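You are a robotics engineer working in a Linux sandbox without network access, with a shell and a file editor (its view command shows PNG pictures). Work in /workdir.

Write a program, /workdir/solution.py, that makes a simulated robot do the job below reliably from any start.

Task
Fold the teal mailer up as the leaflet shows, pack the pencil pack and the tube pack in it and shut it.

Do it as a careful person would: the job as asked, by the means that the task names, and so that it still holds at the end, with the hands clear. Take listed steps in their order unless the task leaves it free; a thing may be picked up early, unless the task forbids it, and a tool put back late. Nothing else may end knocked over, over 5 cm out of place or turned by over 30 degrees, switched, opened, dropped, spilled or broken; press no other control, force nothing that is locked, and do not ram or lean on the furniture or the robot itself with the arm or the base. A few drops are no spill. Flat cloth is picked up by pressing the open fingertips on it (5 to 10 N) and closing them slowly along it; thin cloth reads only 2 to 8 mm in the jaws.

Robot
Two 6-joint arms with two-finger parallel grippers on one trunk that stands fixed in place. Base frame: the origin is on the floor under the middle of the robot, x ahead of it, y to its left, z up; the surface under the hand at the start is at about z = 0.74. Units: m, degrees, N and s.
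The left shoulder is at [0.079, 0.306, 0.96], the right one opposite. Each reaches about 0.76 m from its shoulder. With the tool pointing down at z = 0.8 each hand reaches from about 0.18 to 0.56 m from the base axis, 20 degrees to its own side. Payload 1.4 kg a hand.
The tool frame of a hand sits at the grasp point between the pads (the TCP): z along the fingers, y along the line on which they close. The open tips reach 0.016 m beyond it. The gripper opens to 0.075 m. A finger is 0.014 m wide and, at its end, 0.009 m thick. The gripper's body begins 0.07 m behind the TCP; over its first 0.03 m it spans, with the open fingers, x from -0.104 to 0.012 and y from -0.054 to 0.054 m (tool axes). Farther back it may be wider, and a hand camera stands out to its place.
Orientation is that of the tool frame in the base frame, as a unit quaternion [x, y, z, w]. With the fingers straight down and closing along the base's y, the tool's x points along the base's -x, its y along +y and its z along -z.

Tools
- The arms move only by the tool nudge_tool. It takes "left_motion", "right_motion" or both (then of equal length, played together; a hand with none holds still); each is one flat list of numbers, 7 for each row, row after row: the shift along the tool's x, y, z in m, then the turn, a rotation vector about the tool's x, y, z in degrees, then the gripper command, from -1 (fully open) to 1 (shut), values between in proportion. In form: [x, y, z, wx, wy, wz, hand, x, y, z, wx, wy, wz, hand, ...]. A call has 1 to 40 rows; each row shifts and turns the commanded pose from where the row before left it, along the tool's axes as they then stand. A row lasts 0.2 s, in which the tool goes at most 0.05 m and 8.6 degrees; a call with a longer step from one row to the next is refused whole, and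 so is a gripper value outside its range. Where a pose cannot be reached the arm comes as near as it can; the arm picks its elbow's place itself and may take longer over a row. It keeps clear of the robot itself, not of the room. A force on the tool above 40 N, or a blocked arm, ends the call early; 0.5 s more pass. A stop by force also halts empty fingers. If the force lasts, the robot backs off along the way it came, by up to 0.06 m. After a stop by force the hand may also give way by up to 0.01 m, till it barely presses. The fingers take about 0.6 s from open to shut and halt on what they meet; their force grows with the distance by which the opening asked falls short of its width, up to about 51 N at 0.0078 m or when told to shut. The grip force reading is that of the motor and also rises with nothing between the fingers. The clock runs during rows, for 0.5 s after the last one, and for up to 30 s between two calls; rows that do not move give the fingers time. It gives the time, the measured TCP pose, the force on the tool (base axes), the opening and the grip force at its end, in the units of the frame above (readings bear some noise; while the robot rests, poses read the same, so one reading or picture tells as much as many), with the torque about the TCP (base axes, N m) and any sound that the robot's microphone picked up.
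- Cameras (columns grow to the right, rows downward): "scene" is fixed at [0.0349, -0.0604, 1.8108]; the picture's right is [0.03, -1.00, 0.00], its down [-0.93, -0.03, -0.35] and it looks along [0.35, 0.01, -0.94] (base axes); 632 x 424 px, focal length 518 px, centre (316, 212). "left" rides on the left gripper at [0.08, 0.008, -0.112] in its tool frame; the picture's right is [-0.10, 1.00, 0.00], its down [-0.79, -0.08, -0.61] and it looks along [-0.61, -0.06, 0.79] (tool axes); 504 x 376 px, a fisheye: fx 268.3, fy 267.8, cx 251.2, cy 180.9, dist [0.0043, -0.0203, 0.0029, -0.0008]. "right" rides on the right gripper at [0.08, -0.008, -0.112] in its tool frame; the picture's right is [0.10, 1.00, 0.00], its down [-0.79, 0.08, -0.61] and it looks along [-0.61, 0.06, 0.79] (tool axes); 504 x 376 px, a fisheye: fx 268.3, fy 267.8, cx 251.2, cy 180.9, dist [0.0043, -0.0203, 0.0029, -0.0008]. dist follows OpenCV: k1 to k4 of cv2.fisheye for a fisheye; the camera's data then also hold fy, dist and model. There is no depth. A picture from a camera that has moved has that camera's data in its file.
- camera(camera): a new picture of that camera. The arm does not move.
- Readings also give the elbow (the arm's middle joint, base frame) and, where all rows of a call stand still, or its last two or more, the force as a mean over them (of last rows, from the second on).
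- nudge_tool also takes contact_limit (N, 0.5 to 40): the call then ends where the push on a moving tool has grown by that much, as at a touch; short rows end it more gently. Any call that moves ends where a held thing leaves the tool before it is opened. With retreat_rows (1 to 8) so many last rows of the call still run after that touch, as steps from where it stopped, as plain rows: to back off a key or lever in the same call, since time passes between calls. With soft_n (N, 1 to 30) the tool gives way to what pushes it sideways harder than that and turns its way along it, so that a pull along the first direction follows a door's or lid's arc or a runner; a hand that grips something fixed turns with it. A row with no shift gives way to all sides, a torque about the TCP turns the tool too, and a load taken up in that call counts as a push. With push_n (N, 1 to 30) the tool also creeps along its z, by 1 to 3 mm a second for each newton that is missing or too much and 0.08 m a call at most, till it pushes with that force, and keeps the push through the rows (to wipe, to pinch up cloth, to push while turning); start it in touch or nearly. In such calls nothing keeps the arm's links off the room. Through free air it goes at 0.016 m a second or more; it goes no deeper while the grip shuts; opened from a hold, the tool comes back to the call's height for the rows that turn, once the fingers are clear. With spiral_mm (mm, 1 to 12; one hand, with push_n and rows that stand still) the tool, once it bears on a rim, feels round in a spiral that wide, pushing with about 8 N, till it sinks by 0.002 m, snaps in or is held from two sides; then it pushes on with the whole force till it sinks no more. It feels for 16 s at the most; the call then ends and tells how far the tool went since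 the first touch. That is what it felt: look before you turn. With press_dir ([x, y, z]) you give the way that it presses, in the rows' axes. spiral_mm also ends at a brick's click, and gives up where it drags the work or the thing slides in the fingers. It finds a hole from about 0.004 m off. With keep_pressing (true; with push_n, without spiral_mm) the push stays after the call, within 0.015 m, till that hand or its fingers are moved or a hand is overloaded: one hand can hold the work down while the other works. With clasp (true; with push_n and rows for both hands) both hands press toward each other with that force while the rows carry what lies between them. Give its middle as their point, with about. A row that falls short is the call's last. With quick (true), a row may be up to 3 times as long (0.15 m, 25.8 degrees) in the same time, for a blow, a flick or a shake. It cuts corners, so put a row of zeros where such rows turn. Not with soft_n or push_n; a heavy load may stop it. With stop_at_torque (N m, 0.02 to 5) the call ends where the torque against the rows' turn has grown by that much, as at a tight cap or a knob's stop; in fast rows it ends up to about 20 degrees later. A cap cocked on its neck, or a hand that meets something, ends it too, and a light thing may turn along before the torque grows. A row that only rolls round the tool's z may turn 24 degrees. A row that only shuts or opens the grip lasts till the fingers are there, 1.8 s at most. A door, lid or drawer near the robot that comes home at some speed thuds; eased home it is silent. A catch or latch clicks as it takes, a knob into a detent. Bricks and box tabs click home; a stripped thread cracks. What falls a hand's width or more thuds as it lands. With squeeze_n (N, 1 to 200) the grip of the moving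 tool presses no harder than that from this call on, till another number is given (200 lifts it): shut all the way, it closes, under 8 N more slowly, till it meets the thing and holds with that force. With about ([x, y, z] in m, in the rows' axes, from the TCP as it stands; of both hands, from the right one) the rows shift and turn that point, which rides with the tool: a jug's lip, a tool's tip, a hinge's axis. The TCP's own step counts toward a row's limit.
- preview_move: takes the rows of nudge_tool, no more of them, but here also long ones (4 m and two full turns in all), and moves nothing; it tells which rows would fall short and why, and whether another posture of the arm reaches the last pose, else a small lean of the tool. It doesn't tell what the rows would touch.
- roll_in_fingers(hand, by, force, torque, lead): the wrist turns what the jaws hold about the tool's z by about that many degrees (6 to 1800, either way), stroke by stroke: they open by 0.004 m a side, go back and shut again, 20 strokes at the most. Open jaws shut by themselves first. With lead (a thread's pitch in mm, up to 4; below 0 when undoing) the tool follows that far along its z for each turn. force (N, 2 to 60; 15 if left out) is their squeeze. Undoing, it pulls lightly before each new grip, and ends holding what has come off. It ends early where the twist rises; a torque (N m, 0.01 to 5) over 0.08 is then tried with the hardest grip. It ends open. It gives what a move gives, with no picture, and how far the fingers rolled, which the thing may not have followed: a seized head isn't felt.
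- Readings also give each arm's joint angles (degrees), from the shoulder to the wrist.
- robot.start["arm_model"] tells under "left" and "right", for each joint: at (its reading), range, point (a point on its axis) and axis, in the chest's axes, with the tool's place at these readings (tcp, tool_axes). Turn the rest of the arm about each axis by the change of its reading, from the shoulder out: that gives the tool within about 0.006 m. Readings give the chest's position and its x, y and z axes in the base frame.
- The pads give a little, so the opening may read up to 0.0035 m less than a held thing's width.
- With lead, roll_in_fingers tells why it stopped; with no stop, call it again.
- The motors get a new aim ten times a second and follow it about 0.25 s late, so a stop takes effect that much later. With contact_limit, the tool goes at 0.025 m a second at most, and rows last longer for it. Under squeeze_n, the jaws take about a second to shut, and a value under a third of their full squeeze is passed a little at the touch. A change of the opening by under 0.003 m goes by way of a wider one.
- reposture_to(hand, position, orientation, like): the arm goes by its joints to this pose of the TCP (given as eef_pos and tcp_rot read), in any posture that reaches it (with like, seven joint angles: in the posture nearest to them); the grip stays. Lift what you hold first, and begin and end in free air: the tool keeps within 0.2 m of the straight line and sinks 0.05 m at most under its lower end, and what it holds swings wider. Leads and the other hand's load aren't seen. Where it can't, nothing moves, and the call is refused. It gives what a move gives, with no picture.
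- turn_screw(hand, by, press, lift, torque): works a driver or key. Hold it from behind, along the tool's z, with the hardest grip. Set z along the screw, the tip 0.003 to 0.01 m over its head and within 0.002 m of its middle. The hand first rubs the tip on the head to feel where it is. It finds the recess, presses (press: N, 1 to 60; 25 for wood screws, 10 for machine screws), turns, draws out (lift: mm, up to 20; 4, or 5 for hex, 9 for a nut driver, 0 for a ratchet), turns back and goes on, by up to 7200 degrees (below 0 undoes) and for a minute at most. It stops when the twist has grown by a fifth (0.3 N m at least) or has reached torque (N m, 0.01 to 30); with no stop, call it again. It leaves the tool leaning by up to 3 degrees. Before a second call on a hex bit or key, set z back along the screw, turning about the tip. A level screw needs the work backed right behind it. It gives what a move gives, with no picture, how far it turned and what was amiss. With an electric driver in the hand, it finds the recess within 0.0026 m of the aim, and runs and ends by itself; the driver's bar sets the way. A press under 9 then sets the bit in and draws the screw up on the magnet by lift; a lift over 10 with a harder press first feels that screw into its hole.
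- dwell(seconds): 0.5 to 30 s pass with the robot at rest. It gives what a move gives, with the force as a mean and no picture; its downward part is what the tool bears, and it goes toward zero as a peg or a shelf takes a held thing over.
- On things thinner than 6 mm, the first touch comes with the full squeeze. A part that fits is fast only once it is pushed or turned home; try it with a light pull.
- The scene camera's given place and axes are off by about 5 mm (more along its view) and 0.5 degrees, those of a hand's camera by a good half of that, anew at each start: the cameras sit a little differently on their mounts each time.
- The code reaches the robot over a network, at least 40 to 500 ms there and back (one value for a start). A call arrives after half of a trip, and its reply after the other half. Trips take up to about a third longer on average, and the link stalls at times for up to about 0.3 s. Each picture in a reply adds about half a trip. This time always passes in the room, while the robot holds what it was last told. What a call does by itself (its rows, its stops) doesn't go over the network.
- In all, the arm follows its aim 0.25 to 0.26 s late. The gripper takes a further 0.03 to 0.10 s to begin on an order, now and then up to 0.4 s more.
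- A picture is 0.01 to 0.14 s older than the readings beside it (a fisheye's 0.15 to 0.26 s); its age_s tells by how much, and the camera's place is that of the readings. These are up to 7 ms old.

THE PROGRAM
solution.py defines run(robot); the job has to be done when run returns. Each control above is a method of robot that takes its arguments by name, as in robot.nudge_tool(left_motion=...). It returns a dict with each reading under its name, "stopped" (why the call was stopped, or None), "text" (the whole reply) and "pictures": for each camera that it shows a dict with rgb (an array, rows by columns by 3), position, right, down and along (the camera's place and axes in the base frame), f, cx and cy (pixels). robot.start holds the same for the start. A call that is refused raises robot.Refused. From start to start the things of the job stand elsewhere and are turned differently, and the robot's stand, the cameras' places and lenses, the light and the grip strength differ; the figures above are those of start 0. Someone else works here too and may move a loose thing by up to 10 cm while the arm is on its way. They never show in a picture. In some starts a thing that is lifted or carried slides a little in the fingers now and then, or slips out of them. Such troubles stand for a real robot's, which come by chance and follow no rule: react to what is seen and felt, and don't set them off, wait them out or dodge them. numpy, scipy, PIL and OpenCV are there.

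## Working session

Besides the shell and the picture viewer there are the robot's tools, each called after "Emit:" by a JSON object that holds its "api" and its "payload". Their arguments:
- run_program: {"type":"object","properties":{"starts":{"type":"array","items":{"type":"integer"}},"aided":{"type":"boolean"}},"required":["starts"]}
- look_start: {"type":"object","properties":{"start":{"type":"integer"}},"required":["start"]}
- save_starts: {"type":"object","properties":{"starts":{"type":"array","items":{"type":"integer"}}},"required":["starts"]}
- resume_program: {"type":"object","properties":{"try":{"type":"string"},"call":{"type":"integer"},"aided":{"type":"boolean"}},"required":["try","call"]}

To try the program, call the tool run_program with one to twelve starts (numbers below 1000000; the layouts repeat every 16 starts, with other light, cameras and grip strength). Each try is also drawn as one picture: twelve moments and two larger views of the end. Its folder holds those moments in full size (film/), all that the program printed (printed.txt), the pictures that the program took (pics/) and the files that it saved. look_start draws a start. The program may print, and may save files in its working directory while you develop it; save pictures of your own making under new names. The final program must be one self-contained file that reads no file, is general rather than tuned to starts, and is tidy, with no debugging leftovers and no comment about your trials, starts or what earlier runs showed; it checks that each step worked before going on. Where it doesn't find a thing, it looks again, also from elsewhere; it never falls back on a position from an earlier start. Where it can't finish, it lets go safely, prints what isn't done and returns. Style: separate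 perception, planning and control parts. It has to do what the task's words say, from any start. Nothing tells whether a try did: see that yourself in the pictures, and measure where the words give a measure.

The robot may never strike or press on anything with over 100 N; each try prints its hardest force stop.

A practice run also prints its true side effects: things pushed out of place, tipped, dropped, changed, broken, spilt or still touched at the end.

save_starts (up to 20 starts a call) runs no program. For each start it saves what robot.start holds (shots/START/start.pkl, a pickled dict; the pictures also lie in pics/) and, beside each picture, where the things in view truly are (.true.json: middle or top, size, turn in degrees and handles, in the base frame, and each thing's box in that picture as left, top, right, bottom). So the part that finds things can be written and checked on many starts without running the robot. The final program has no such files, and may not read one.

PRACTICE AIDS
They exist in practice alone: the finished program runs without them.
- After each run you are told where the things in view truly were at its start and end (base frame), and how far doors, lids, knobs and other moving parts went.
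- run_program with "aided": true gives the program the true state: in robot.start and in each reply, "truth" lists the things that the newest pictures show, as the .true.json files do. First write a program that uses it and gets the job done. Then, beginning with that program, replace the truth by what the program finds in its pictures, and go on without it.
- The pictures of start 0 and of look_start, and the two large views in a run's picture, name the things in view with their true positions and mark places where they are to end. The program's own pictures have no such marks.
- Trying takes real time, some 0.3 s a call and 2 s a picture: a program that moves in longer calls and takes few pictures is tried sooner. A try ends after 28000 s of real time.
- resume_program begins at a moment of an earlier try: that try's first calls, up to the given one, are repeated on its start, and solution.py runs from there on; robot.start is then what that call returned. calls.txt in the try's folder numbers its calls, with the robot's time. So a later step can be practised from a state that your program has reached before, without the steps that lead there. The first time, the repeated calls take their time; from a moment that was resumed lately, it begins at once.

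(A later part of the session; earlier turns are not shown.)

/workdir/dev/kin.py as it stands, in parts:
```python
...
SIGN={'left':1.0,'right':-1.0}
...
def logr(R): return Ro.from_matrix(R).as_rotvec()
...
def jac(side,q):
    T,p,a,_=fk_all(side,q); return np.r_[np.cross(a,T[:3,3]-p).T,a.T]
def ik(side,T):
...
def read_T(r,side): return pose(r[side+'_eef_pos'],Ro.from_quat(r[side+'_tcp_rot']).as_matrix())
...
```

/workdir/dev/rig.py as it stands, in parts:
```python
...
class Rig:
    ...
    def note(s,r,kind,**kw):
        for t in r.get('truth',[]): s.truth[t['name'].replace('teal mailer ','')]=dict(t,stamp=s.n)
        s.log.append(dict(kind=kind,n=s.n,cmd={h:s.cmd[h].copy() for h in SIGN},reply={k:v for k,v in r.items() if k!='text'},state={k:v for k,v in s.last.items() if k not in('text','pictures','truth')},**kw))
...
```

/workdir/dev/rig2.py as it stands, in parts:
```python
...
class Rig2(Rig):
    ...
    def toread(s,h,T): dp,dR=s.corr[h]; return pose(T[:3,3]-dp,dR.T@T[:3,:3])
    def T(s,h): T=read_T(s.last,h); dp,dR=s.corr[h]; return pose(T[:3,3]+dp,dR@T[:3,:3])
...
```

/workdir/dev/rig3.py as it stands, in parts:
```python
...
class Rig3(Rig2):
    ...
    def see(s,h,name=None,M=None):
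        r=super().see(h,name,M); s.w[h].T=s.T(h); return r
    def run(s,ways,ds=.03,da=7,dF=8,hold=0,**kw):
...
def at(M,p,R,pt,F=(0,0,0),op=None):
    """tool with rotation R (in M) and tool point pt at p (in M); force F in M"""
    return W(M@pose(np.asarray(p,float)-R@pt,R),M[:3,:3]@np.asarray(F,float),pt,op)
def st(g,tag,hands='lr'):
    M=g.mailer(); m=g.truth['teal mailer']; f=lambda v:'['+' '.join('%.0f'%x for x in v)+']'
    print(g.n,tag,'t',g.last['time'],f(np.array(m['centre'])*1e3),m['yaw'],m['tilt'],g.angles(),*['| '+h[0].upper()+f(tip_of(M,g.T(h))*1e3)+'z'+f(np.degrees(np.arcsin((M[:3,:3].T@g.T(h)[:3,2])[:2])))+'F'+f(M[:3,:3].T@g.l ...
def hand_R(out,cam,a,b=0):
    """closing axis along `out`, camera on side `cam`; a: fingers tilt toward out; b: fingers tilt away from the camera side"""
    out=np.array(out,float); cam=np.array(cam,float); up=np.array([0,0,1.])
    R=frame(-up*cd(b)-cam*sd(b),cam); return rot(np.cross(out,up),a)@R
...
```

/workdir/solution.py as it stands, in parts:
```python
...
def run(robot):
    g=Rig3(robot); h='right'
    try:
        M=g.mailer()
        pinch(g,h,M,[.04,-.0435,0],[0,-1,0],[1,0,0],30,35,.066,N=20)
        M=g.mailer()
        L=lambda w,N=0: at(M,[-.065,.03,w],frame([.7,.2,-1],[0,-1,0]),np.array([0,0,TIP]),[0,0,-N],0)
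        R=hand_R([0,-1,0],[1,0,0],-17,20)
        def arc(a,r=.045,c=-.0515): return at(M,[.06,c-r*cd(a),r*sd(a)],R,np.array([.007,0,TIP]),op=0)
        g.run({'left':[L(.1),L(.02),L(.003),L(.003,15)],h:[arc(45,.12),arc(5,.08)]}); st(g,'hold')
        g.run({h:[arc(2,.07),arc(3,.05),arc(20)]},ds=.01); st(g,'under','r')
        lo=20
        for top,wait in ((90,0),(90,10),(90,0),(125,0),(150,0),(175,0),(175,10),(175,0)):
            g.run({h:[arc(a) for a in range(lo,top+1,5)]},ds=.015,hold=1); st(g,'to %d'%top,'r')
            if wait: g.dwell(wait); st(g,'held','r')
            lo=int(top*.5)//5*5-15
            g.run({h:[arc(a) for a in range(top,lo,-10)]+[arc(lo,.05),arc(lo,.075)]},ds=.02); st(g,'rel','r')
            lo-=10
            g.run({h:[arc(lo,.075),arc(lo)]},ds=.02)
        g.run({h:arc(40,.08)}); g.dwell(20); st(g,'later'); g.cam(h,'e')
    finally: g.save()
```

Emit:
{"api": "run_program", "payload": {"starts": [6], "aided": true}}

```text
start 6: the program ran to its end; ended at 138 s after 37 calls; force stops 1, the hardest at 40 N; side effects: mailer is still touched; picture: runs/020_start6/film.png
truly, at the start (base frame, m): teal mailer middle [0.419, -0.023, 0.742], turned -88.0 degrees; pencil pack middle [0.596, 0.212, 0.748], turned -102.0 degrees; teal mailer inside top [0.423, -0.023, 0.743], turned -88.0 degrees; tube pack middle [0.58, -0.294, 0.748], turned -120.0 degrees; teal mailer left inner wall middle [0.414, 0.158, 0.742], turned to 0.0 degrees (shut 90.0, open 0.0); teal mailer right inner wall middle [0.424, -0.204, 0.742], turned to 0.0 degrees (shut 90.0, open 0.0); teal mailer left wall top middle [0.415, 0.127, 0.742], turned to 0.0 degrees (shut 90.0, open 0.0); teal mailer right wall top middle [0.423, -0.173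, 0.742], turned to 0.0 degrees (shut 90.0, open 0.0)
truly, at the end (base frame, m): teal mailer middle [0.414, -0.022, 0.741], turned -89.0 degrees; pencil pack middle [0.596, 0.212, 0.748], turned -102.0 degrees; teal mailer inside top [0.418, -0.022, 0.743], turned -89.0 degrees; tube pack middle [0.58, -0.294, 0.748], turned -120.0 degrees; teal mailer left outer wall middle [0.412, 0.095, 0.742], turned to 0.1 degrees (shut 90.0, open 0.0); teal mailer left back ear middle [0.491, 0.087, 0.742], turned to 0.1 degrees (shut 90.0, open 0.0); teal mailer left wall top middle [0.411, 0.128, 0.742], turned to -0.0 degrees (shut 90.0, open 0.0); teal mailer right front ear middle [0.338, -0.131, 0.742], turned to 0.1 degrees (shut 90.0, open 0.0); teal mailer front wall middle [0.334, -0.024, 0.742], turned to 0.0 degrees (shut 90.0, open 0.0); teal mailer back wall middle [0.495, -0.02, 0.741], turned to 0.0 degrees (shut 90.0, open 0.0); teal mailer left inner wall middle [0.41, 0.159, 0.742], turned to -0.0 degrees (shut 90.0, open 0.0); teal mailer left front ear middle [0.333, 0.083, 0.742], turned to 0.0 degrees (shut 90.0, open 0.0); teal mailer left lid wing middle [0.572, 0.08, 0.742], turned to 0.0 degrees (shut 90.0, open 0.0); teal mailer right outer wall middle [0.417, -0.14, 0.742], turned to 0.1 degrees (shut 90.0, open 0.0); teal mailer lid middle [0.574, -0.019, 0.742], turned to -0.0 degrees (shut 90.0, open 0.0); teal mailer right wall top middle [0.418, -0.172, 0.742], turned to -0.0 degrees (shut 90.0, open 0.0)
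truly, parts that move: teal mailer left inner wall turns from 90 (shut) to 0 (open) degrees: 0 at the start, 0 to 0 on the way, -0 at the end; teal mailer right inner wall turns from 90 (shut) to 0 (open) degrees: 0 at the start, 0 to 0 on the way, -0 at the end; teal mailer left wall top turns from 90 (shut) to 0 (open) degrees: 0 at the start, 0 to 0 on the way, -0 at the end; teal mailer right wall top turns from 90 (shut) to 0 (open) degrees: 0 at the start, 0 to 0 on the way, -0 at the end; teal mailer front wall turns from 90 (shut) to 0 (open) degrees: 0 at the start, 0 to 0.3 on the way, 0 at the end; teal mailer right front ear turns from 90 (shut) to 0 (open) degrees: -0 at the start, -0 to 0.1 on the way, 0.1 at the end; teal mailer right outer wall turns from 90 (shut) to 0 (open) degrees: -0 at the start, -0 to 0.2 on the way, 0.1 at the end; teal mailer left front ear turns from 90 (shut) to 0 (open) degrees: -0 at the start, -0 to -0 on the way, 0 at the end
3 press t 7.3 [420 -22 741] -89.0 0  | R[44 -92 2]z[-29 0]F[5 -6 28] 74.6mm 0N
   STOP stopped in row 4 (right hand): the force on the tool passed its limit at 40 N (the readings are from after the stop); the commanded pose is now the measured one []
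4 squeeze t 8.7 [420 -22 742] -89.0 0  | R[39 -81 8]z[-30 2]F[-0 -0 2] 62.5mm 0N
5 lift t 12.0 [415 -22 741] -89.0 0  | R[40 -57 19]z[-31 -30]F[1 6 15] 12.7mm 0N
6 open t 15.7 [414 -22 742] -89.0 0  | R[40 -78 78]z[-29 -1]F[-0 -1 -0] 74.7mm 0N
7 hold t 20.8 [414 -22 741] -89.0 0  | L[-67 25 0]z[34 9]F[-5 -1 19] 0.0mm 40N | R[60 -139 6]z[-19 14]F[4 -3 11] 0.0mm 37N
8 under t 22.8 [414 -22 741] -89.0 0  | R[59 -106 15]z[-20 13]F[0 -1 -1] 0.0mm 37N
9 to 90 t 26.6 [414 -22 741] -89.0 0  | R[59 -57 40]z[-19 15]F[-1 0 0] 0.0mm 38N
10 rel t 29.0 [414 -22 741] -89.0 0  | R[58 -120 36]z[-19 15]F[-0 1 -2] 0.0mm 37N
12 to 90 t 34.0 [414 -22 741] -89.0 0  | R[58 -56 39]z[-19 15]F[1 -1 1] 0.0mm 38N
13 held t 44.5 [414 -22 741] -89.0 0  | R[58 -55 39]z[-19 15]F[-1 -1 0] 0.0mm 38N
14 rel t 47.0 [414 -22 741] -89.0 0  | R[57 -120 35]z[-19 15]F[0 2 -1] 0.0mm 38N
16 to 90 t 51.9 [414 -22 741] -89.0 0  | R[59 -57 39]z[-19 15]F[1 -2 0] 0.0mm 37N
17 rel t 54.4 [414 -22 741] -89.0 0  | R[58 -119 35]z[-19 15]F[-1 1 -1] 0.0mm 37N
19 to 125 t 60.8 [414 -22 741] -89.0 0  | R[58 -29 31]z[-19 15]F[-0 -1 0] 0.0mm 37N
20 rel t 63.6 [414 -22 741] -89.0 0  | R[58 -107 51]z[-20 15]F[-2 3 -0] 0.0mm 37N
22 to 150 t 70.4 [414 -22 741] -89.0 0  | R[60 -18 15]z[-19 15]F[0 -2 -0] 0.0mm 38N
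23 rel t 73.4 [414 -22 741] -89.0 0  | R[57 -90 62]z[-19 15]F[0 2 -1] 0.0mm 37N
25 to 175 t 80.6 [414 -22 741] -89.0 0  | R[60 -15 7]z[-19 15]F[3 -7 10] 0.0mm 37N
26 rel t 84.0 [414 -22 741] -89.0 0  | R[59 -80 68]z[-19 15]F[-0 0 -2] 0.0mm 37N
28 to 175 t 90.9 [414 -22 741] -89.0 0  | R[60 -14 7]z[-19 15]F[2 -6 10] 0.0mm 38N
29 held t 101.4 [414 -22 741] -89.0 0  | R[60 -14 7]z[-19 15]F[3 -7 11] 0.0mm 37N
30 rel t 104.8 [414 -22 741] -89.0 0  | R[60 -81 67]z[-19 15]F[1 0 -2] 0.0mm 38N
32 to 175 t 111.7 [414 -22 741] -89.0 0  | R[60 -15 7]z[-19 15]F[2 -6 9] 0.0mm 37N
33 rel t 115.0 [414 -22 741] -89.0 0  | R[58 -79 66]z[-19 15]F[-1 -1 -2] 0.0mm 37N
36 later t 137.8 [414 -22 741] -89.0 0  | L[-66 25 1]z[36 8]F[-4 0 18] 0.0mm 40N | R[57 -116 50]z[-20 15]F[-1 1 0] 0.0mm 37N
```

```bash
cd /workdir; cat >> dev/rig3.py <<'EOF'
def pinch(g,h,M,p,out,cam,b,amax,length,d=.074,N=16,S=10,look=True):
    out=np.array(out,float); p=np.array(p,float)-out*.008; sg=np.sign(hand_R(out,cam,0,b)[:,1]@out)
    pt=lambda dd: np.array([.007*np.sign(b),-sg*(dd/2+.008),TIP])
    def P(a,w,N=0,dd=d,op=None,q=None): return at(M,(p if q is None else q)+[0,0,w],hand_R(out,cam,a,b),pt(dd),[0,0,-N],dd if op is None else op)
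    width=lambda: g.last[h+'_gripper_width']
    now=lambda: (inv(M)@g.T(h)@[*pt(width()),1])[:3]
    g.run({h:[P(-3,.08),P(-3,.012)]})
    if look: g.see(h); 
    g.run({h:[P(-3,.003,2)]},ds=.003); st(g,'touch %s'%(now()*1e3).round(),h[0])
    g.run({h:[P(-3,0,N/2,q=now())]}); st(g,'press %s'%(now()*1e3).round(),h[0])
    g.run({h:[P(-3,0,N,q=now())]}); st(g,'press %s'%(now()*1e3).round(),h[0])
    g.run({h:P(-3,0,N,length,0,now())},squeeze_n=S,hold=4); st(g,'squeeze %s'%(now()*1e3).round(),h[0])
    for a in np.linspace(-3,amax,4)[1:]:
        g.run({h:P(a,0,N,width(),0,now())},da=3); st(g,'lift %s'%(now()*1e3).round(),h[0])
    q=now()
    g.run({h:[P(amax,0,0,width(),0,q),P(amax,0.002,0,.075,q=q),P(amax-5,.025,0,.075,q=q),P(0,.08,0,.075,q=q)]},squeeze_n=200); st(g,'open',h[0])
EOF
sed -i 's/30,35,.066,N=20)/28,35,.066)\n        if g.truth["front wall"]["now"]<5: return/; s/r\*sd(a)\],R/.003+r*sd(a)],R/' solution.py
```

```text
(no output)
```

Emit:
{"api": "run_program", "payload": {"starts": [6], "aided": true}}

```text
start 6: the program ran to its end; ended at 17 s after 10 calls; force stops 0; side effects: none; picture: runs/021_start6/film.png
truly, at the start (base frame, m): teal mailer middle [0.419, -0.023, 0.742], turned -88.0 degrees; pencil pack middle [0.596, 0.212, 0.748], turned -102.0 degrees; teal mailer inside top [0.423, -0.023, 0.743], turned -88.0 degrees; tube pack middle [0.58, -0.294, 0.748], turned -120.0 degrees; teal mailer left inner wall middle [0.414, 0.158, 0.742], turned to 0.0 degrees (shut 90.0, open 0.0); teal mailer right inner wall middle [0.424, -0.204, 0.742], turned to 0.0 degrees (shut 90.0, open 0.0); teal mailer left wall top middle [0.415, 0.127, 0.742], turned to 0.0 degrees (shut 90.0, open 0.0); teal mailer right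 wall top middle [0.423, -0.173, 0.742], turned to 0.0 degrees (shut 90.0, open 0.0)
truly, at the end (base frame, m): teal mailer middle [0.408, -0.022, 0.742], turned -89.0 degrees; pencil pack middle [0.596, 0.212, 0.748], turned -102.0 degrees; teal mailer inside top [0.412, -0.022, 0.743], turned -89.0 degrees; tube pack middle [0.58, -0.294, 0.748], turned -120.0 degrees; teal mailer front wall middle [0.328, -0.023, 0.742], turned to 0.3 degrees (shut 90.0, open 0.0); teal mailer right front ear middle [0.33, -0.131, 0.742], turned to 0.2 degrees (shut 90.0, open 0.0); teal mailer right outer wall middle [0.41, -0.14, 0.742], turned to 0.1 degrees (shut 90.0, open 0.0); teal mailer right wall top middle [0.41, -0.172, 0.742], turned to -0.0 degrees (shut 90.0, open 0.0); teal mailer left front ear middle [0.327, 0.084, 0.742], turned to 0.0 degrees (shut 90.0, open 0.0); teal mailer right inner wall middle [0.41, -0.204, 0.742], turned to -0.0 degrees (shut 90.0, open 0.0); teal mailer back wall middle [0.489, -0.021, 0.742], turned to -0.0 degrees (shut 90.0, open 0.0); teal mailer right back ear middle [0.488, -0.129, 0.742], turned to 0.1 degrees (shut 90.0, open 0.0); teal mailer left outer wall middle [0.406, 0.095, 0.742], turned to 0.3 degrees (shut 90.0, open 0.0); teal mailer left wall top middle [0.406, 0.127, 0.742], turned to -0.1 degrees (shut 90.0, open 0.0); teal mailer left back ear middle [0.485, 0.086, 0.742], turned to 0.0 degrees (shut 90.0, open 0.0); teal mailer left inner wall middle [0.405, 0.159, 0.742], turned to -0.0 degrees (shut 90.0, open 0.0)
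truly, parts that move: teal mailer left inner wall turns from 90 (shut) to 0 (open) degrees: 0 at the start, 0 to 0 on the way, -0 at the end; teal mailer right inner wall turns from 90 (shut) to 0 (open) degrees: 0 at the start, 0 to 0 on the way, -0 at the end; teal mailer left wall top turns from 90 (shut) to 0 (open) degrees: 0 at the start, -0.1 to 0 on the way, -0.1 at the end; teal mailer right wall top turns from 90 (shut) to 0 (open) degrees: 0 at the start, 0 to 0 on the way, -0 at the end; teal mailer front wall turns from 90 (shut) to 0 (open) degrees: 0 at the start, 0 to 0.3 on the way, 0.3 at the end; teal mailer right front ear turns from 90 (shut) to 0 (open) degrees: -0 at the start, -0 to 0.2 on the way, 0.2 at the end; teal mailer right outer wall turns from 90 (shut) to 0 (open) degrees: -0 at the start, -0 to 0.1 on the way, 0.1 at the end; teal mailer left front ear turns from 90 (shut) to 0 (open) degrees: -0 at the start, -0 to -0 on the way, 0 at the end
3 touch [ 45. -43.   5.] t 6.6 [419 -22 741] -88.0 0  | R[40 -89 7]z[-27 1]F[3 -5 9] 74.8mm 0N
4 press [ 45. -44.   6.] t 7.4 [419 -22 742] -88.0 0  | R[40 -89 7]z[-28 3]F[3 2 11] 74.9mm 0N
5 press [ 48. -46.   5.] t 8.2 [419 -22 742] -88.0 0  | R[42 -92 6]z[-28 3]F[3 5 17] 74.5mm 0N
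6 squeeze [ 49. -54.   3.] t 9.8 [415 -22 742] -89.0 0  | R[45 -88 5]z[-29 2]F[2 -0 23] 60.4mm 6N
7 lift [ 47. -58.   4.] t 11.4 [413 -22 742] -89.0 0  | R[44 -78 11]z[-29 -8]F[1 -1 18] 38.0mm 0N
8 lift [ 47. -61.   6.] t 13.0 [411 -22 742] -89.0 0  | R[43 -64 14]z[-29 -19]F[0 1 14] 11.7mm 0N
9 lift [ 47. -62.   7.] t 14.6 [408 -22 742] -89.0 0  | R[43 -55 14]z[-29 -30]F[-1 -0 13] 0.0mm 0N
10 open t 17.1 [408 -22 742] -89.0 0  | R[44 -96 92]z[-28 -0]F[0 2 1] 74.9mm 0N
```

```bash
cd /workdir; cat dev/armfit.py; cat runs/008_start1/solution.py; cat > tmp/f.py <<'EOF'
import sys,pickle; sys.path.insert(0,'/workdir/dev')
from rig import *
for run in ('008_start1','008_start6'):
    L=pickle.load(open(f'/workdir/runs/{run}/log.pkl','rb'))
    for h in SIGN:
        prev=None; print(run,h)
        for e in L:
            if e['kind'] not in('nudge','repo'): continue
            r=e['reply']; q=ik(h,read_T(r,h)); qc=ik(h,e['cmd'][h])
            if prev is not None and abs(qc-prev).max()>1e-3:
                tau=jac(h,q).T@np.r_[r[h+'_force'],r[h+'_ft_torque']]
                print(e['kind'][:4],np.degrees(qc-prev).round(0),np.degrees(qc-q).round(2),tau.round(2))
            prev=qc
EOF
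python3 tmp/f.py | head -70
```

```text
import sys,pickle; sys.path.insert(0,'/workdir/dev')
from kin import *
from scipy.optimize import least_squares
D=pickle.load(open('/workdir/tmp/calib.pkl','rb'))
def grav(h,q):
    T,p,a,Ts=fk_all(h,q)
    coms=[((p[1]+p[2])/2,1.2),((p[2]+p[3])/2,1.0),((p[3]+p[4])/2,.45),(p[4],.35),((T@[-.044,0,-.09,1])[:3],.7)]
    tau=np.zeros(6)
    for k,(c,m) in enumerate(coms):
        for j in range(k+2): tau[j]+=np.cross(c-p[j],[0,0,-9.81*m])@a[j]
    return tau
for d in D:
    h=d['h']; d['qc']=ik(h,d['cmd']); Q=np.array([ik(h,T) for T in d['seg']]); b=np.zeros(6)
    for dq in np.diff(Q,axis=0): b=np.clip(b+dq/np.radians(1),-1,1)
    d['dir']=b; d['g']=grav(h,d['q'])
    d['tool']=d['true']@inv(d['camT'])@d['read']; d['qt']=ik(h,d['tool'])
for run in ('008_start1','008_start6'):
  for h in SIGN:
    S=[d for d in D if d['run']==run and d['h']==h]
    print(run,h)
    E=np.degrees([d['qc']-d['q'] for d in S]); B=np.array([d['dir'] for d in S]); G=np.array([d['g'] for d in S])
    for j in range(6):
        A=np.c_[np.ones(len(S)),B[:,j],G[:,j]]; x=np.linalg.lstsq(A,E[:,j],rcond=None)[0]
        Et=np.degrees([d['qt'][j]-d['q'][j] for d in S]); y=np.linalg.lstsq(A,Et,rcond=None)[0]
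        print('  j%d cmd-read: c %.2f dir %.2f grav %.3f res %.2f | true-read: c %.2f dir %.2f grav %.3f res %.2f (std %.2f)  gmean %.1f gstd %.1f'%(j+1,*x,np.std(E[:,j]-A@x),*y,np.std(Et-A@y),Et.std(),G[:,j].mean(),G[:,j].std()))
    print('  tip err',np.array([diff(d['read'],d['tool']) for d in S]).mean(0).round(1),np.array([diff(d['read'],d['tool']) for d in S]).std(0).round(1))
    for name,use in (('offsets',[1,0,0,0]),('+mount',[1,1,0,0]),('+grav',[1,1,1,0]),('+dir',[1,1,1,1])):
        u=np.repeat(use,6)
        def res(x,raw=False):
            x=x*u; out=[]
            for d in S:
                T=fk(h,d['q']+np.radians(x[:6]+x[12:18]*d['g']+x[18:]*d['dir']))@pose(x[6:9]*1e-3,rv(np.radians(x[9:12])))
                out.append(diff(T,d['tool'])*[1,1,1,4,4,4])
            return np.array(out) if raw else np.r_[np.ravel(out),x*np.repeat([.1,.5,.3,.3],6)]
        r=least_squares(res,np.zeros(24)); print('   ',name,(res(r.x,True).std(0)/[1,1,1,4,4,4]).round(2))
    print(r.x.reshape(4,6).round(2))
pickle.dump(D,open('/workdir/tmp/calib2.pkl','wb'))
import sys; sys.path.insert(0,'/workdir/dev')
from rig import *
def run(robot):
    g=Rig(robot); rng=np.random.default_rng(1)
    try:
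        M=g.mailer(); c=M[:3,3]
        for h in SIGN:
            s=SIGN[h]; park=pose([.3,s*.45,.95],DOWN)
            g.go('left',pose([.3,.45,.95],DOWN),grip=1); g.go('right',pose([.3,-.45,.95],DOWN),grip=1)
            k=0
            while k<22:
                p=c+[rng.uniform(-.1,.14),s*rng.uniform(-.08,.16),rng.uniform(.04,.14)]
                R=rv(np.r_[rng.normal(0,.35,2),0])@rot([0,0,1],rng.uniform(-130,130)-s*30)@DOWN
                T=pose(p,R)
                path=dense(g.cmd[h],[T])
                if min(margin(ik(h,X)) for X in path)<5: continue
                pts=np.array([[.08,0,-.12,1],[-.1,.05,-.06,1],[-.1,-.05,-.06,1],[0,.05,-.07,1],[0,-.05,-.07,1],[-.044,0,-.17,1],[0,0,.016,1]])
                W=np.concatenate([pts@X.T for X in path])
                if W[:,2].min()<.765 or W[:,0].min()<.21 or W[:,0].max()>.6: continue
                eye=(T@pts[0])[:3]; d=R@unit([-.35,0,.93]); hit=eye+d*(.74-eye[2])/d[2]
                if np.linalg.norm(hit-c-[.03,0,0])>.12: continue
                g.go(h,T,hold=1); g.cam(h); k+=1
    finally: g.save()
008_start1 left
nudg [ 51.  48. -56.   9.  -3.  87.] [ 0.1   1.41 -1.24  0.73 -0.38  0.12] [-0.06  0.45  0.96  0.91  0.14 -0.18]
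nudg [-13. -29.  56. -28. -31. -83.] [-0.15 -1.37  0.93  0.48 -0.32 -0.18] [-0.16  0.15  0.08 -0.03  0.11 -0.02]
nudg [ 21.  43. -73.  26.  35.   5.] [0.45 0.85 0.   0.82 0.49 0.61] [ 0.08 -0.46 -0.35 -0.19 -0.07 -0.01]
nudg [-17. -43.  83. -35. -30. -14.] [-0.13 -1.04  0.69 -0.23 -0.59 -0.28] [-0.11  0.03 -0.11 -0.08  0.03  0.04]
nudg [-16.  28. -51.  41. -19. -40.] [-0.37  1.17 -0.74  0.8  -0.5  -0.67] [0.23 0.46 0.9  0.66 0.14 0.11]
nudg [ 34. -29.  53. -60.  40.  97.] [ 0.28  0.47 -0.93  0.5   0.72  0.58] [-0.2   0.38  0.22  0.01  0.12 -0.05]
nudg [ -15.   13.  -25.   36.    1. -128.] [-0.23  0.91 -0.59  0.62  0.49 -0.14] [ 0.1   0.33  0.11 -0.09 -0.1   0.03]
nudg [-23.  -3.  19. -18. -36. 117.] [-0.37 -1.01  0.58 -0.79 -0.64  0.66] [-0.13  0.13 -0.4  -0.37  0.17 -0.02]
nudg [ 41. -35.  21. -17.  47. -23.] [ 0.55 -0.61  0.52 -0.79  0.59 -0.19] [-0.17 -0.11 -0.03  0.08  0.12 -0.01]
nudg [ -2.  25. -19.  -8.  14.  25.] [-0.52  1.   -1.17 -0.09  0.15  0.24] [-0.07 -0.03  0.21  0.18  0.05 -0.06]
nudg [   1.   21.  -50.   54.  -24. -103.] [ 0.2   0.65 -0.35  0.32 -0.31 -0.39] [-0.14  0.77  0.81  0.44 -0.01  0.08]
nudg [ -5.  -2.  25. -36.  -0.   8.] [-0.45 -0.42 -0.56 -0.06 -0.12  0.47] [ 0.13 -0.46 -0.8  -0.51 -0.05 -0.1 ]
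nudg [  1. -11.  18. -18.  26. 139.] [ 0.23 -1.35  0.32  0.51  0.56  0.42] [ 0.39  0.18  0.11  0.03 -0.17  0.02]
nudg [ -10.   16.  -27.   41.  -29. -158.] [-0.13  0.83 -0.48  0.59  0.39 -0.44] [ 0.04 -0.19  0.09  0.21 -0.03  0.05]
nudg [ 23.  18. -32.  14.  25. 103.] [ 0.41  1.39 -1.17  0.66  0.55  0.53] [ 0.12  0.3   0.34  0.23 -0.07 -0.  ]
nudg [   6.  -45.  104.  -87.    9. -113.] [-0.27 -0.92  0.19 -0.15 -0.32 -0.26] [ 0.32 -0.01 -0.51 -0.21 -0.21 -0.08]
nudg [  2.   1. -48.  58. -15.  89.] [-0.47  0.65 -0.51  0.29 -0.62  0.26] [ 0.02 -0.02  0.41  0.37  0.01  0.03]
nudg [-35.  11.  -9.  19. -13. 122.] [-0.29 -0.04  0.56 -0.65 -0.52  0.29] [ 0.29  0.22  0.32  0.16 -0.03 -0.07]
nudg [ 30.  -3.  33. -48.  57. -87.] [ 0.29 -1.01  0.71 -0.81  0.5  -0.37] [ 0.36 -0.02 -0.32 -0.2  -0.21  0.06]
nudg [-34.  10. -32.  36. -66.  74.] [-0.22  0.63  0.48 -0.6  -0.41  0.64] [-0.01  0.18 -0.29 -0.34  0.07  0.04]
nudg [  -0.    2.   -5.    5.  -15. -127.] [ 0.28  0.07  0.02  0.3  -0.56 -0.45] [ 0.18  0.26  0.22  0.04 -0.03 -0.01]
nudg [ 27.  10. -31.  25.  39.  -7.] [ 0.04  0.41 -0.02  0.47  0.41 -0.5 ] [-0.6   0.13  0.71  0.73  0.13  0.07]
nudg [-68. -45.  46.  -9. -13.  17.] [-0.04 -0.05 -0.04  0.11 -0.77 -0.27] [ 0.01  0.14  0.49  0.3  -0.05  0.06]
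008_start1 right
nudg [ -1. -14.  19.  -4.  -1.  -1.] [-0.52 -0.86  0.37 -0.63 -0.83 -0.87] [-0.01 -0.07 -0.77 -0.61  0.08 -0.03]
nudg [  62.   24.   28. -102.  -13.  124.] [-0.02  1.01 -1.06 -0.3   0.45  0.16] [-0.22  0.24  0.41  0.21  0.03 -0.06]
nudg [  6.  16. -56.  86.  15.   3.] [ 0.31  0.92 -0.78  0.55  0.76  0.26] [ 0.41  0.24  0.73  0.6  -0.12 -0.15]
nudg [  -6.   19.  -33.   -3.  -32. -145.] [-0.24  0.46  0.2   0.23 -0.58 -0.41] [ 0.62  0.46  0.89  0.88 -0.16  0.14]
nudg [ -1. -38.  71. -28.  11. -60.] [-0.02 -1.3   1.21 -1.33  0.91 -0.03] [-0.01 -0.06 -0.37 -0.24 -0.04 -0.03]
nudg [ 20. -10.  -2.  10.  36.  80.] [ 0.22 -0.49 -0.6   0.41  0.74  0.28] [-0.23  0.52  0.5   0.13 -0.01  0.  ]
nudg [ -2.  10.  -1. -18.  10.  29.] [-0.23  0.79 -0.5  -0.47  0.79  0.16] [-0.16  0.15  0.5   0.34  0.08 -0.03]
nudg [ -1.  -3.   0.   3.   3. -51.] [-0.13 -0.88  0.3   0.07  0.68 -0.44] [-0.11  0.12 -0.24 -0.2  -0.11  0.02]
nudg [  2.  33. -47.  30.  -2. 138.] [ 0.4   1.   -0.35  0.15 -0.42  0.59] [-0.52  0.03  0.58  0.59  0.23 -0.14]
nudg [  6. -13.  26. -24.  -4. -83.] [ 0.41 -1.05  0.39 -0.61 -0.56 -0.32] [ 0.37 -0.45 -1.2  -0.81 -0.14  0.05]
nudg [ -16.   -4.  -15.   32.  -44. -116.] [-0.1   0.71 -0.18  0.05 -0.33  0.01] [ 0.33  0.42  1.01  0.77 -0.1   0.12]
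nudg [ -8.  14.   1. -36.   1.  31.] [-0.21  0.29  0.34 -1.37  0.81  0.42] [ 0.38  0.12  0.75  0.57 -0.12  0.08]
nudg [ 27. -16.  25.   7.  42.  14.] [ 0.15 -0.69 -0.48  0.66  1.07  0.41] [ 0.25 -0.25 -0.75 -0.48 -0.11 -0.1 ]
nudg [-23.   5. -14.   5. -19. 143.] [-0.17 -1.51  1.17 -1.17 -0.49  0.28] [-0.24 -0.02 -0.72 -0.59  0.11  0.12]
nudg [ -9. -16.  32. -23.  -4. -15.] [-0.37 -1.58  1.13 -0.88 -0.75 -0.34] [ 0.17  0.15 -0.47 -0.34  0.06  0.05]
nudg [  14.   36.  -75.   65.  -19. -135.] [ 0.47  1.38 -1.3   1.    1.11  0.11] [-0.45  0.36  0.61  0.57  0.16  0.07]
nudg [ 13. -22.  42. -36.  28.  41.] [ 0.36 -1.07  0.38 -0.55  0.71  0.48] [-0.01 -0.36 -0.99 -0.71 -0.01 -0.09]
nudg [-20.  16. -40.  36. -19.   6.] [-0.1   1.19 -1.68  1.13 -0.54  0.28] [ 0.25  0.7   1.    0.83 -0.03  0.06]
nudg [ 17. -23.  42. -31.  20. -61.] [ 0.36 -1.23  0.87 -0.95  0.86 -0.26] [-0.05  0.03 -0.1  -0.11 -0.03  0.01]
nudg [ -4.   9.   3.   1. -24.  10.] [-0.22  1.94 -0.93  0.5  -0.28  0.43] [ 0.22 -0.35 -0.2  -0.02 -0.05  0.  ]
nudg [ -4.   0. -16.  12.  31.  64.] [-0.27  1.03 -0.8   0.79  0.68  0.51] [ 0.05  0.09  0.78  0.77 -0.04  0.03]
nudg [ -8.  -4.  10.  -1. -16.  95.] [-0.25 -1.08  0.61 -0.67 -0.62  0.37] [-0.02 -0.26 -0.84 -0.65  0.    0.12]
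nudg [ -5.  35. -61.  21. -31. -31.] [-0.09  2.09 -0.72  1.28 -0.48 -0.46] [ 0.42 -0.49  0.05  0.5  -0.23 -0.07]
008_start6 left
nudg [ 54.  21.  -3. -29. -32.  23.] [ 0.34  0.81 -0.45 -0.9  -0.59  0.35] [-0.03  0.45  0.75  0.41  0.17 -0.06]
nudg [  5.   1.   7.  -7.   4. -10.] [ 0.17  0.83  0.47 -0.96  0.44 -0.48] [ 0.02 -0.23 -0.08  0.08 -0.03  0.06]
nudg [-18.  18. -34.  27. -23. -38.] [-0.34  1.25 -0.93  0.71 -0.85 -0.38] [ 0.24 -0.04  0.39  0.41 -0.04  0.09]
nudg [ 33. -12.  24. -33.  47.  89.] [ 0.28  0.93 -0.68  0.28  0.74  0.69] [-0.7   0.44  0.85  0.52  0.26 -0.11]
nudg [ -14.   10.  -19.   34.   -4. -127.] [-0.21  0.11  0.71  0.07  0.96 -0.02] [ 0.09 -0.33 -0.24 -0.05 -0.04 -0.01]
nudg [-20. -15.  40. -41. -33. 126.] [-0.2  -1.1   0.62 -0.94 -0.33  0.46] [-0.21  0.2  -0.26 -0.25  0.24 -0.03]
nudg [ 39. -17.  -4.   8.  53. -33.] [ 0.35 -1.14 -0.18 -0.13  1.13 -0.27] [ 0.1  -0.13 -0.15 -0.09 -0.08  0.04]
nudg [ -5.  24. -23.   0.  12.  23.] [-0.52  0.91 -0.95  0.63  0.72  0.18] [ 0.06 -0.2   0.27  0.29  0.01 -0.05]
nudg [ -5.  19. -28.  15. -26. -96.] [-0.3   0.48  0.1  -0.11 -0.36 -0.37] [-0.17  0.81  1.47  1.18  0.06  0.24]
nudg [  2. -11.  20. -14.  28. 140.] [ 0.3  -1.13 -0.3   0.26  0.79  0.86] [-0.15  0.32  0.12 -0.01  0.04 -0.03]
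nudg [ -10.   13.  -23.   33.  -34. -157.] [-0.28  0.74 -0.41  0.54  0.74 -0.34] [ 0.2   0.51  1.02  0.87 -0.13  0.2 ]
nudg [ 29. -26.  66. -61.  40.  -8.] [ 0.27 -0.76  0.27 -0.62  0.89 -0.71] [ 0.25  0.19 -0.21 -0.16 -0.22 -0.01]
nudg [ -2.  10. -56.  52. -18.  84.] [-0.3   0.88 -0.49  0.31 -0.5   0.7 ] [ 0.45  0.41  0.65  0.44 -0.19  0.07]
nudg [-16.  -3.  16.  -9.  -8. -91.] [-0.39 -0.93 -0.12 -0.29 -0.32 -0.22] [ 0.38 -0.14 -0.2  -0.1  -0.09 -0.01]
nudg [-11.   3.   7. -16. -14.  12.] [-0.51  0.76  0.44 -0.47 -0.49  0.44] [ 0.09 -0.16 -0.21 -0.11  0.01 -0.03]
nudg [ 24.   4.   2.  14.  65. 125.] [ 0.24  1.1  -1.01  1.09  0.67  1.04] [ 0.1   0.11  0.2   0.09 -0.13  0.01]
nudg [-31.  -2.  -9.   5. -66.  68.] [-0.33 -1.35  0.54 -0.64 -0.6   0.65] [-0.1  -0.01 -0.44 -0.38  0.09  0.04]
nudg [  -0.    1.   -3.   -0.  -15. -126.] [ 0.21  0.03 -0.04 -0.01 -0.53 -0.28] [0.36 0.7  0.8  0.36 0.02 0.01]
nudg [ 32.  20. -21.  27.  73. -26.] [ 0.21  0.56  0.45 -0.24  0.79 -0.21] [ 0.62 -0.25 -0.45 -0.26 -0.06 -0.04]
nudg [-11. -24.  25. -26. -43. -25.] [-0.32 -1.34  0.65 -0.68 -0.46 -0.3 ] [ 0.22 -0.3  -0.82 -0.59 -0.02 -0.08]
nudg [-11.   6. -16.   9. -17.  94.] [-0.35 -1.61  0.91 -1.19 -0.53  0.35] [-0.06 -0.04 -0.24 -0.25  0.05  0.01]Exception ignored on flushing sys.stdout:
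BrokenPipeError: [Errno 32] Broken pipe
```

View /workdir/tmp/all0.png

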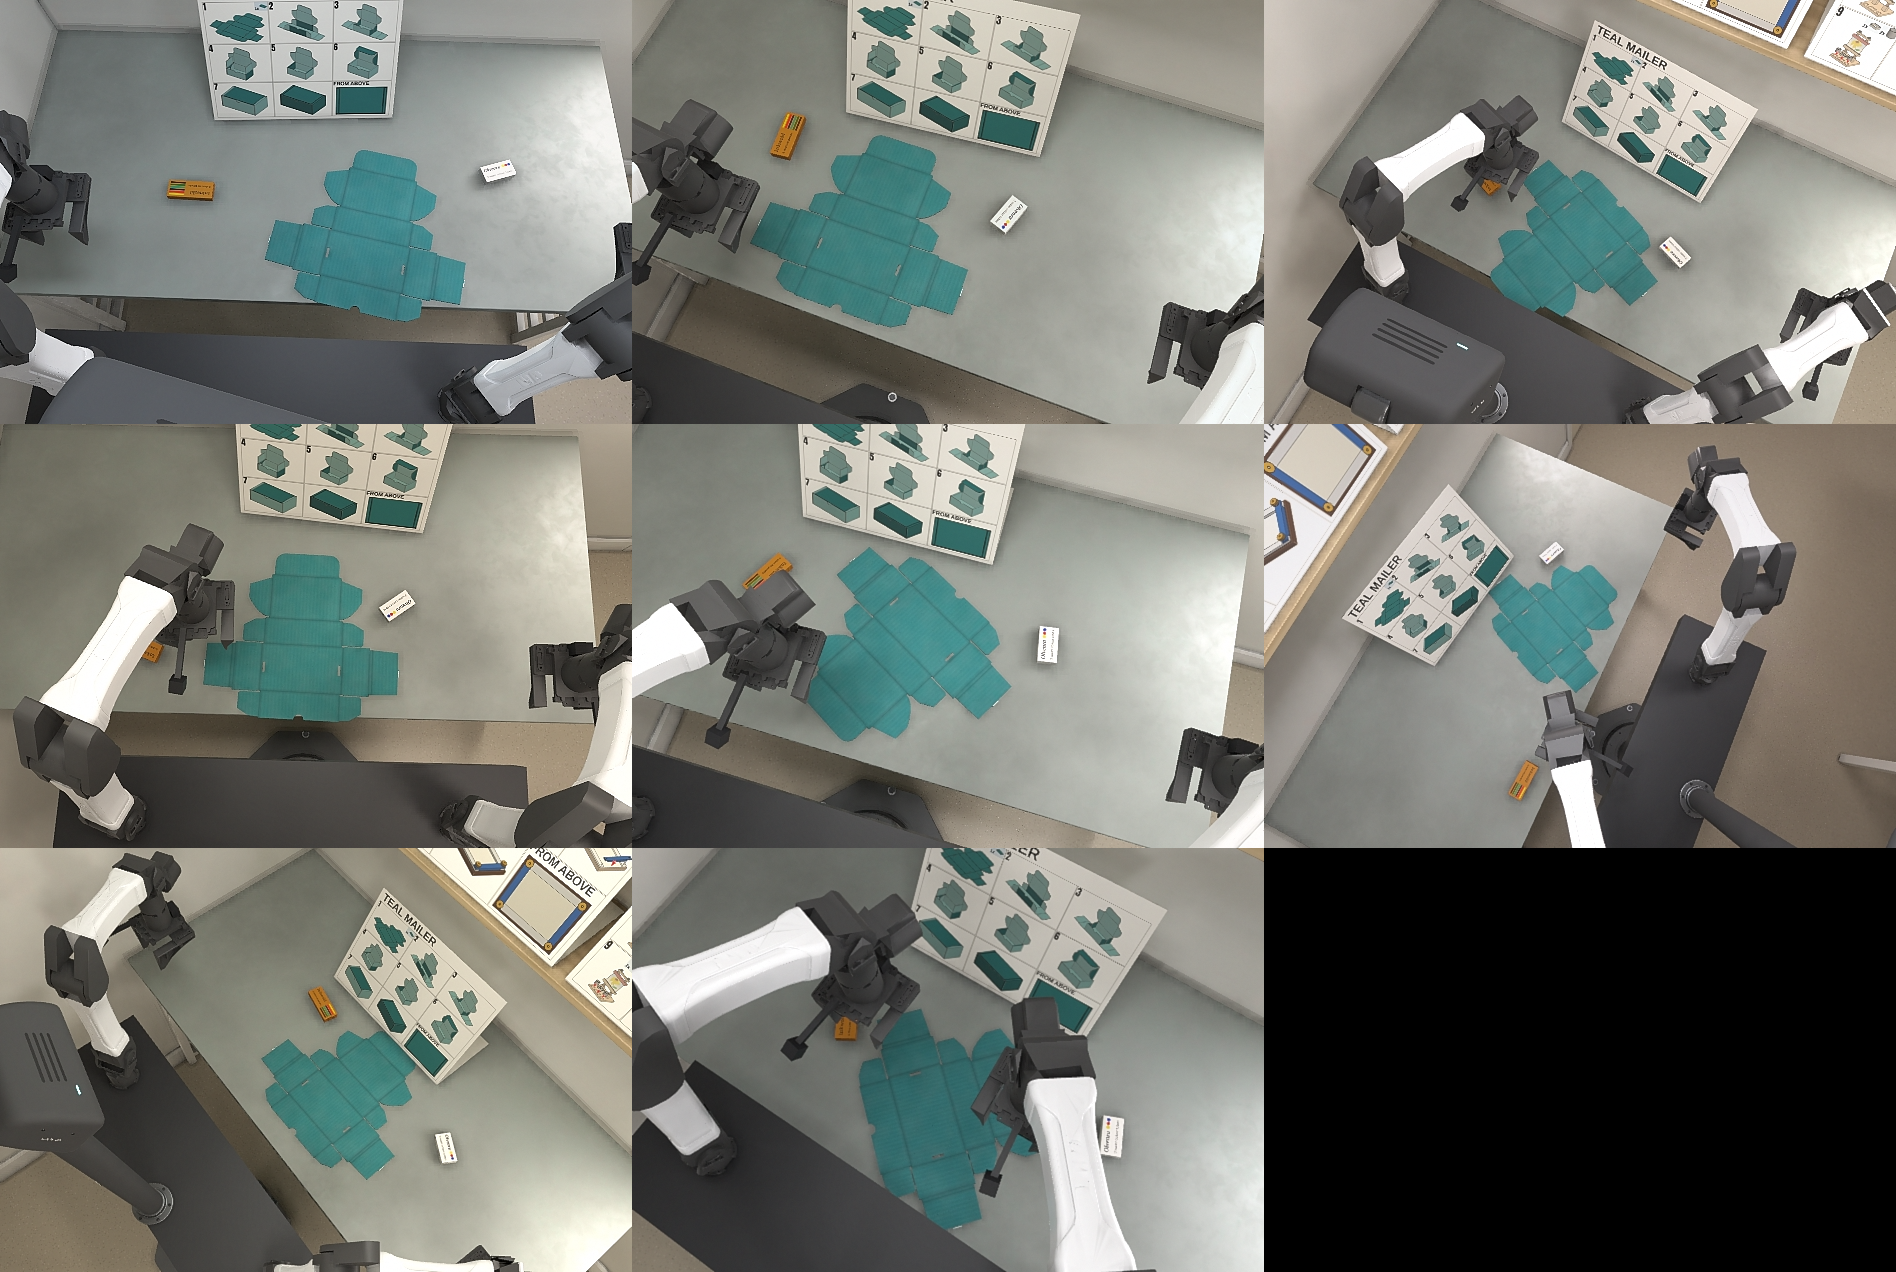

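```bash
cd /workdir; cat dev/ortho.py; python3 - <<'EOF'
import json
for i in range(16):
    t=json.load(open(f'/workdir/shots/{i}/pics/000_scene.true.json'))['things']; j=json.load(open(f'/workdir/shots/{i}/pics/000_scene.json'))
    print(i,[(x['name'][:6],x['centre'][:2],x['yaw']) for x in t if x['name'] in('teal mailer','pencil pack','tube pack')],[round(v,2) for v in j['position']],round(j['f']))
EOF
```

```text
import sys,pickle; sys.path.insert(0,'/workdir/dev')
from flatfit import *
from PIL import Image
P,N=samples(HALF); res=.0004; ra=(-.22,.22); rb=(-.12,.27); ims=[]; data=[]
for run,M in (('008_start1',pose([.4318,.0868,.743],rot([0,0,1],-89.75))),('008_start6',pose([.419,-.023,.743],rot([0,0,1],-88.35)))):
    L=pickle.load(open(f'/workdir/runs/{run}/log.pkl','rb'))
    for k,e in enumerate(L):
        if e['kind']!='cam': continue
        c=Cam(e['reply']['pictures'][e['cam']]); T0=inv(M)@c.T
        T,a,b,m,C=fit(c,T0,P,N); d=diff(c.T,M@T)
        if k%8==0: print(e['cam'],a,b,round(m,2),d.round(1))
        if a>.6*b and a>60:
            data.append(dict(run=run,h=e['cam'],read=read_T(e['state'],e['cam']),q=read_q(e['state'],e['cam']),camT=c.T,true=M@T,cov=C,cmd=e['cmd'][e['cam']],seg=L[k-1]['seg'][e['cam']]))
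            if run=='008_start1':
                im=c.rectify([0,0,0],np.array([1,0,0]),np.array([0,1,0]),ra,rb,res,T).astype(np.float32)
                A,B=np.meshgrid(np.arange(ra[0],ra[1],res),np.arange(rb[1],rb[0],-res)); D=np.sqrt((A-T[0,3])**2+(B-T[1,3])**2+T[2,3]**2)
                dark=cv2.erode((im.mean(2)<75).astype(np.uint8),np.ones((17,17))); w=(1-cv2.dilate(dark,np.ones((45,45))))*(T[2,3]/D**2/5)**6
                ims.append((im,w))
pickle.dump(data,open('/workdir/tmp/calib.pkl','wb')); print(len(data))
o=sum(i*w[...,None] for i,w in ims)/(sum(w for i,w in ims)[...,None]+1e-12)
o=np.clip(o,0,255).astype(np.uint8); np.save('/workdir/tmp/ortho.npy',o)
o=grid(o,ra,rb,res)
for p in P: cv2.circle(o,(int(round((p[0]-ra[0])/res)),int(round((rb[1]-p[1])/res))),1,(255,0,0),-1)
Image.fromarray(o).save('/workdir/tmp/m.png')
0 [('teal m', [0.343, -0.154], -101.0), ('pencil', [0.491, 0.234], 89.0), ('tube p', [0.56, -0.453], -72.0)] [0.03, -0.06, 1.81] 518
1 [('teal m', [0.432, 0.087], -90.0), ('pencil', [0.622, 0.324], 5.0), ('tube p', [0.609, -0.161], 160.0)] [0.21, -0.17, 1.77] 554
2 [('teal m', [0.414, -0.002], 67.0), ('pencil', [0.414, 0.299], 69.0), ('tube p', [0.459, -0.219], 69.0)] [0.04, -0.17, 2.13] 582
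3 [('teal m', [0.352, -0.003], -92.0), ('pencil', [0.392, 0.351], 69.0), ('tube p', [0.495, -0.21], 126.0)] [0.22, -0.04, 1.83] 501
4 [('teal m', [0.532, -0.037], 60.0), ('pencil', [0.551, 0.3], 153.0), ('tube p', [0.566, -0.289], 9.0)] [0.22, -0.19, 1.79] 545
5 [('teal m', [0.521, -0.236], 157.0), ('pencil', [0.375, 0.171], 87.0), ('tube p', [0.605, -0.475], 69.0)] [0.31, -0.06, 1.86] 370
6 [('teal m', [0.419, -0.023], -88.0), ('pencil', [0.596, 0.212], -102.0), ('tube p', [0.58, -0.294], -120.0)] [0.08, -0.41, 2.15] 582
7 [('teal m', [0.317, 0.066], -131.0), ('pencil', [0.396, 0.304], 31.0), ('tube p', [0.466, -0.244], 23.0)] [0.17, -0.08, 1.73] 534
8 [('teal m', [0.302, -0.113], -81.0), ('pencil', [0.283, 0.226], -61.0), ('tube p', [0.562, -0.282], -2.0)] [0.02, -0.21, 1.8] 559
9 [('teal m', [0.497, 0.101], -133.0), ('pencil', [0.546, 0.373], 124.0), ('tube p', [0.508, -0.16], -11.0)] [0.03, 0.01, 1.49] 279
10 [('teal m', [0.434, 0.147], -73.0), ('pencil', [0.55, 0.419], 118.0), ('tube p', [0.585, -0.052], -85.0)] [0.24, 0.02, 1.86] 535
11 [('teal m', [0.42, -0.096], -115.0), ('pencil', [0.562, 0.269], -137.0), ('tube p', [0.618, -0.369], 166.0)] [0.18, -0.0, 1.86] 464
12 [('teal m', [0.364, -0.069], -70.0), ('pencil', [0.457, 0.299], 68.0), ('tube p', [0.619, -0.341], -15.0)] [0.19, -0.32, 1.79] 573
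13 [('teal m', [0.47, -0.169], 135.0), ('pencil', [0.485, 0.175], -83.0), ('tube p', [0.61, -0.422], -37.0)] [0.2, -0.07, 1.87] 532
14 [('teal m', [0.467, -0.059], 139.0), ('pencil', [0.339, 0.201], -173.0), ('tube p', [0.526, -0.356], 163.0)] [0.28, -0.01, 1.83] 534
15 [('teal m', [0.437, -0.029], 108.0), ('pencil', [0.243, 0.261], 123.0), ('tube p', [0.362, -0.258], 140.0)] [0.02, 0.24, 2.06] 530
```

```bash
cd /workdir; cat >> dev/rig3.py <<'EOF'
def settle(g,h,n=3,tol=.0012,verbose=True):
    w=g.w[h]; Tr=g.toread(h,w.T); qw=ik(h,Tr)
    for i in range(n+1):
        Tm=read_T(g.last,h); qm=ik(h,Tm); qc=ik(h,g.cmd[h]); e=qw-qm; d=(Tr-Tm)@[*w.at,1]
        if verbose: print('      settle',h[0],(d[:3]*1e3).round(1),np.degrees(e).round(2),np.degrees(qc-qm).round(2))
        if np.linalg.norm(d)<tol or i==n: return
        lag=qc-qm; new=np.where(np.sign(e)==np.sign(lag),np.sign(e)*np.maximum(abs(lag),.7*DB),np.sign(e)*.8*DB)
        q=np.where(abs(e)<np.radians(.1),qm+.5*lag,qw+new); g.b[h]=np.clip((q-qw)/DB,-1,1)
        C=fk(h,q); D=inv(g.cmd[h])@C; g.cmd[h]=C
        res=g.r.nudge_tool(**{h+'_motion':[float(v) for v in (*D[:3,3],*np.degrees(logr(D[:3,:3])),1-w.op/.0375)]}); g.n+=1; g.last=res; g.note(res,'nudge',kw={})
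def pinch(g,h,M,p,out,cam,b,amax,length,d=.074,N=18,S=10,look=True,a0=-4):
    out=np.array(out,float); p=np.array(p,float)-out*.008; sg=np.sign(hand_R(out,cam,0,b)[:,1]@out)
    pt=lambda dd: np.array([.007*np.sign(b),-sg*(dd/2+.008),TIP])
    def P(a,w,N=0,dd=d,op=None,q=None): return at(M,(p if q is None else q)+[0,0,w],hand_R(out,cam,a,b),pt(dd),[0,0,-N],dd if op is None else op)
    width=lambda: g.last[h+'_gripper_width']
    now=lambda: (inv(M)@g.T(h)@[*pt(width()),1])[:3]
    g.run({h:[P(a0,.08),P(a0,.02)]})
    if look: g.see(h); 
    g.run({h:[P(a0,.011)]}); settle(g,h)
    g.run({h:[P(a0,.003,1)]},ds=.002); st(g,'touch %s'%(now()*1e3).round(),h[0])
    g.run({h:[P(a0,0,N,q=now())]},dF=4); st(g,'press %s'%(now()*1e3).round(),h[0]); g.cam(h,'pressed')
    g.run({h:P(a0,0,N,length,0,now())},squeeze_n=S,hold=4); st(g,'squeeze %s'%(now()*1e3).round(),h[0])
    for a in np.linspace(a0,amax,4)[1:]:
        g.run({h:P(a,0,N,width(),0,now())},da=3); st(g,'lift %s'%(now()*1e3).round(),h[0])
    q=now()
    g.run({h:[P(amax,0,0,width(),0,q),P(amax,0.002,0,.075,q=q),P(amax-5,.025,0,.075,q=q),P(0,.08,0,.075,q=q)]},squeeze_n=200); st(g,'open',h[0])
EOF
sed -i 's/-.0435,0\],\[0,-1,0\],\[1,0,0\],28,35,.066)/-.0425,0],[0,-1,0],[1,0,0],22,31,.067)/' solution.py; grep pinch solution.py
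```

```text
        pinch(g,h,M,[.04,-.0425,0],[0,-1,0],[1,0,0],22,31,.067)
```

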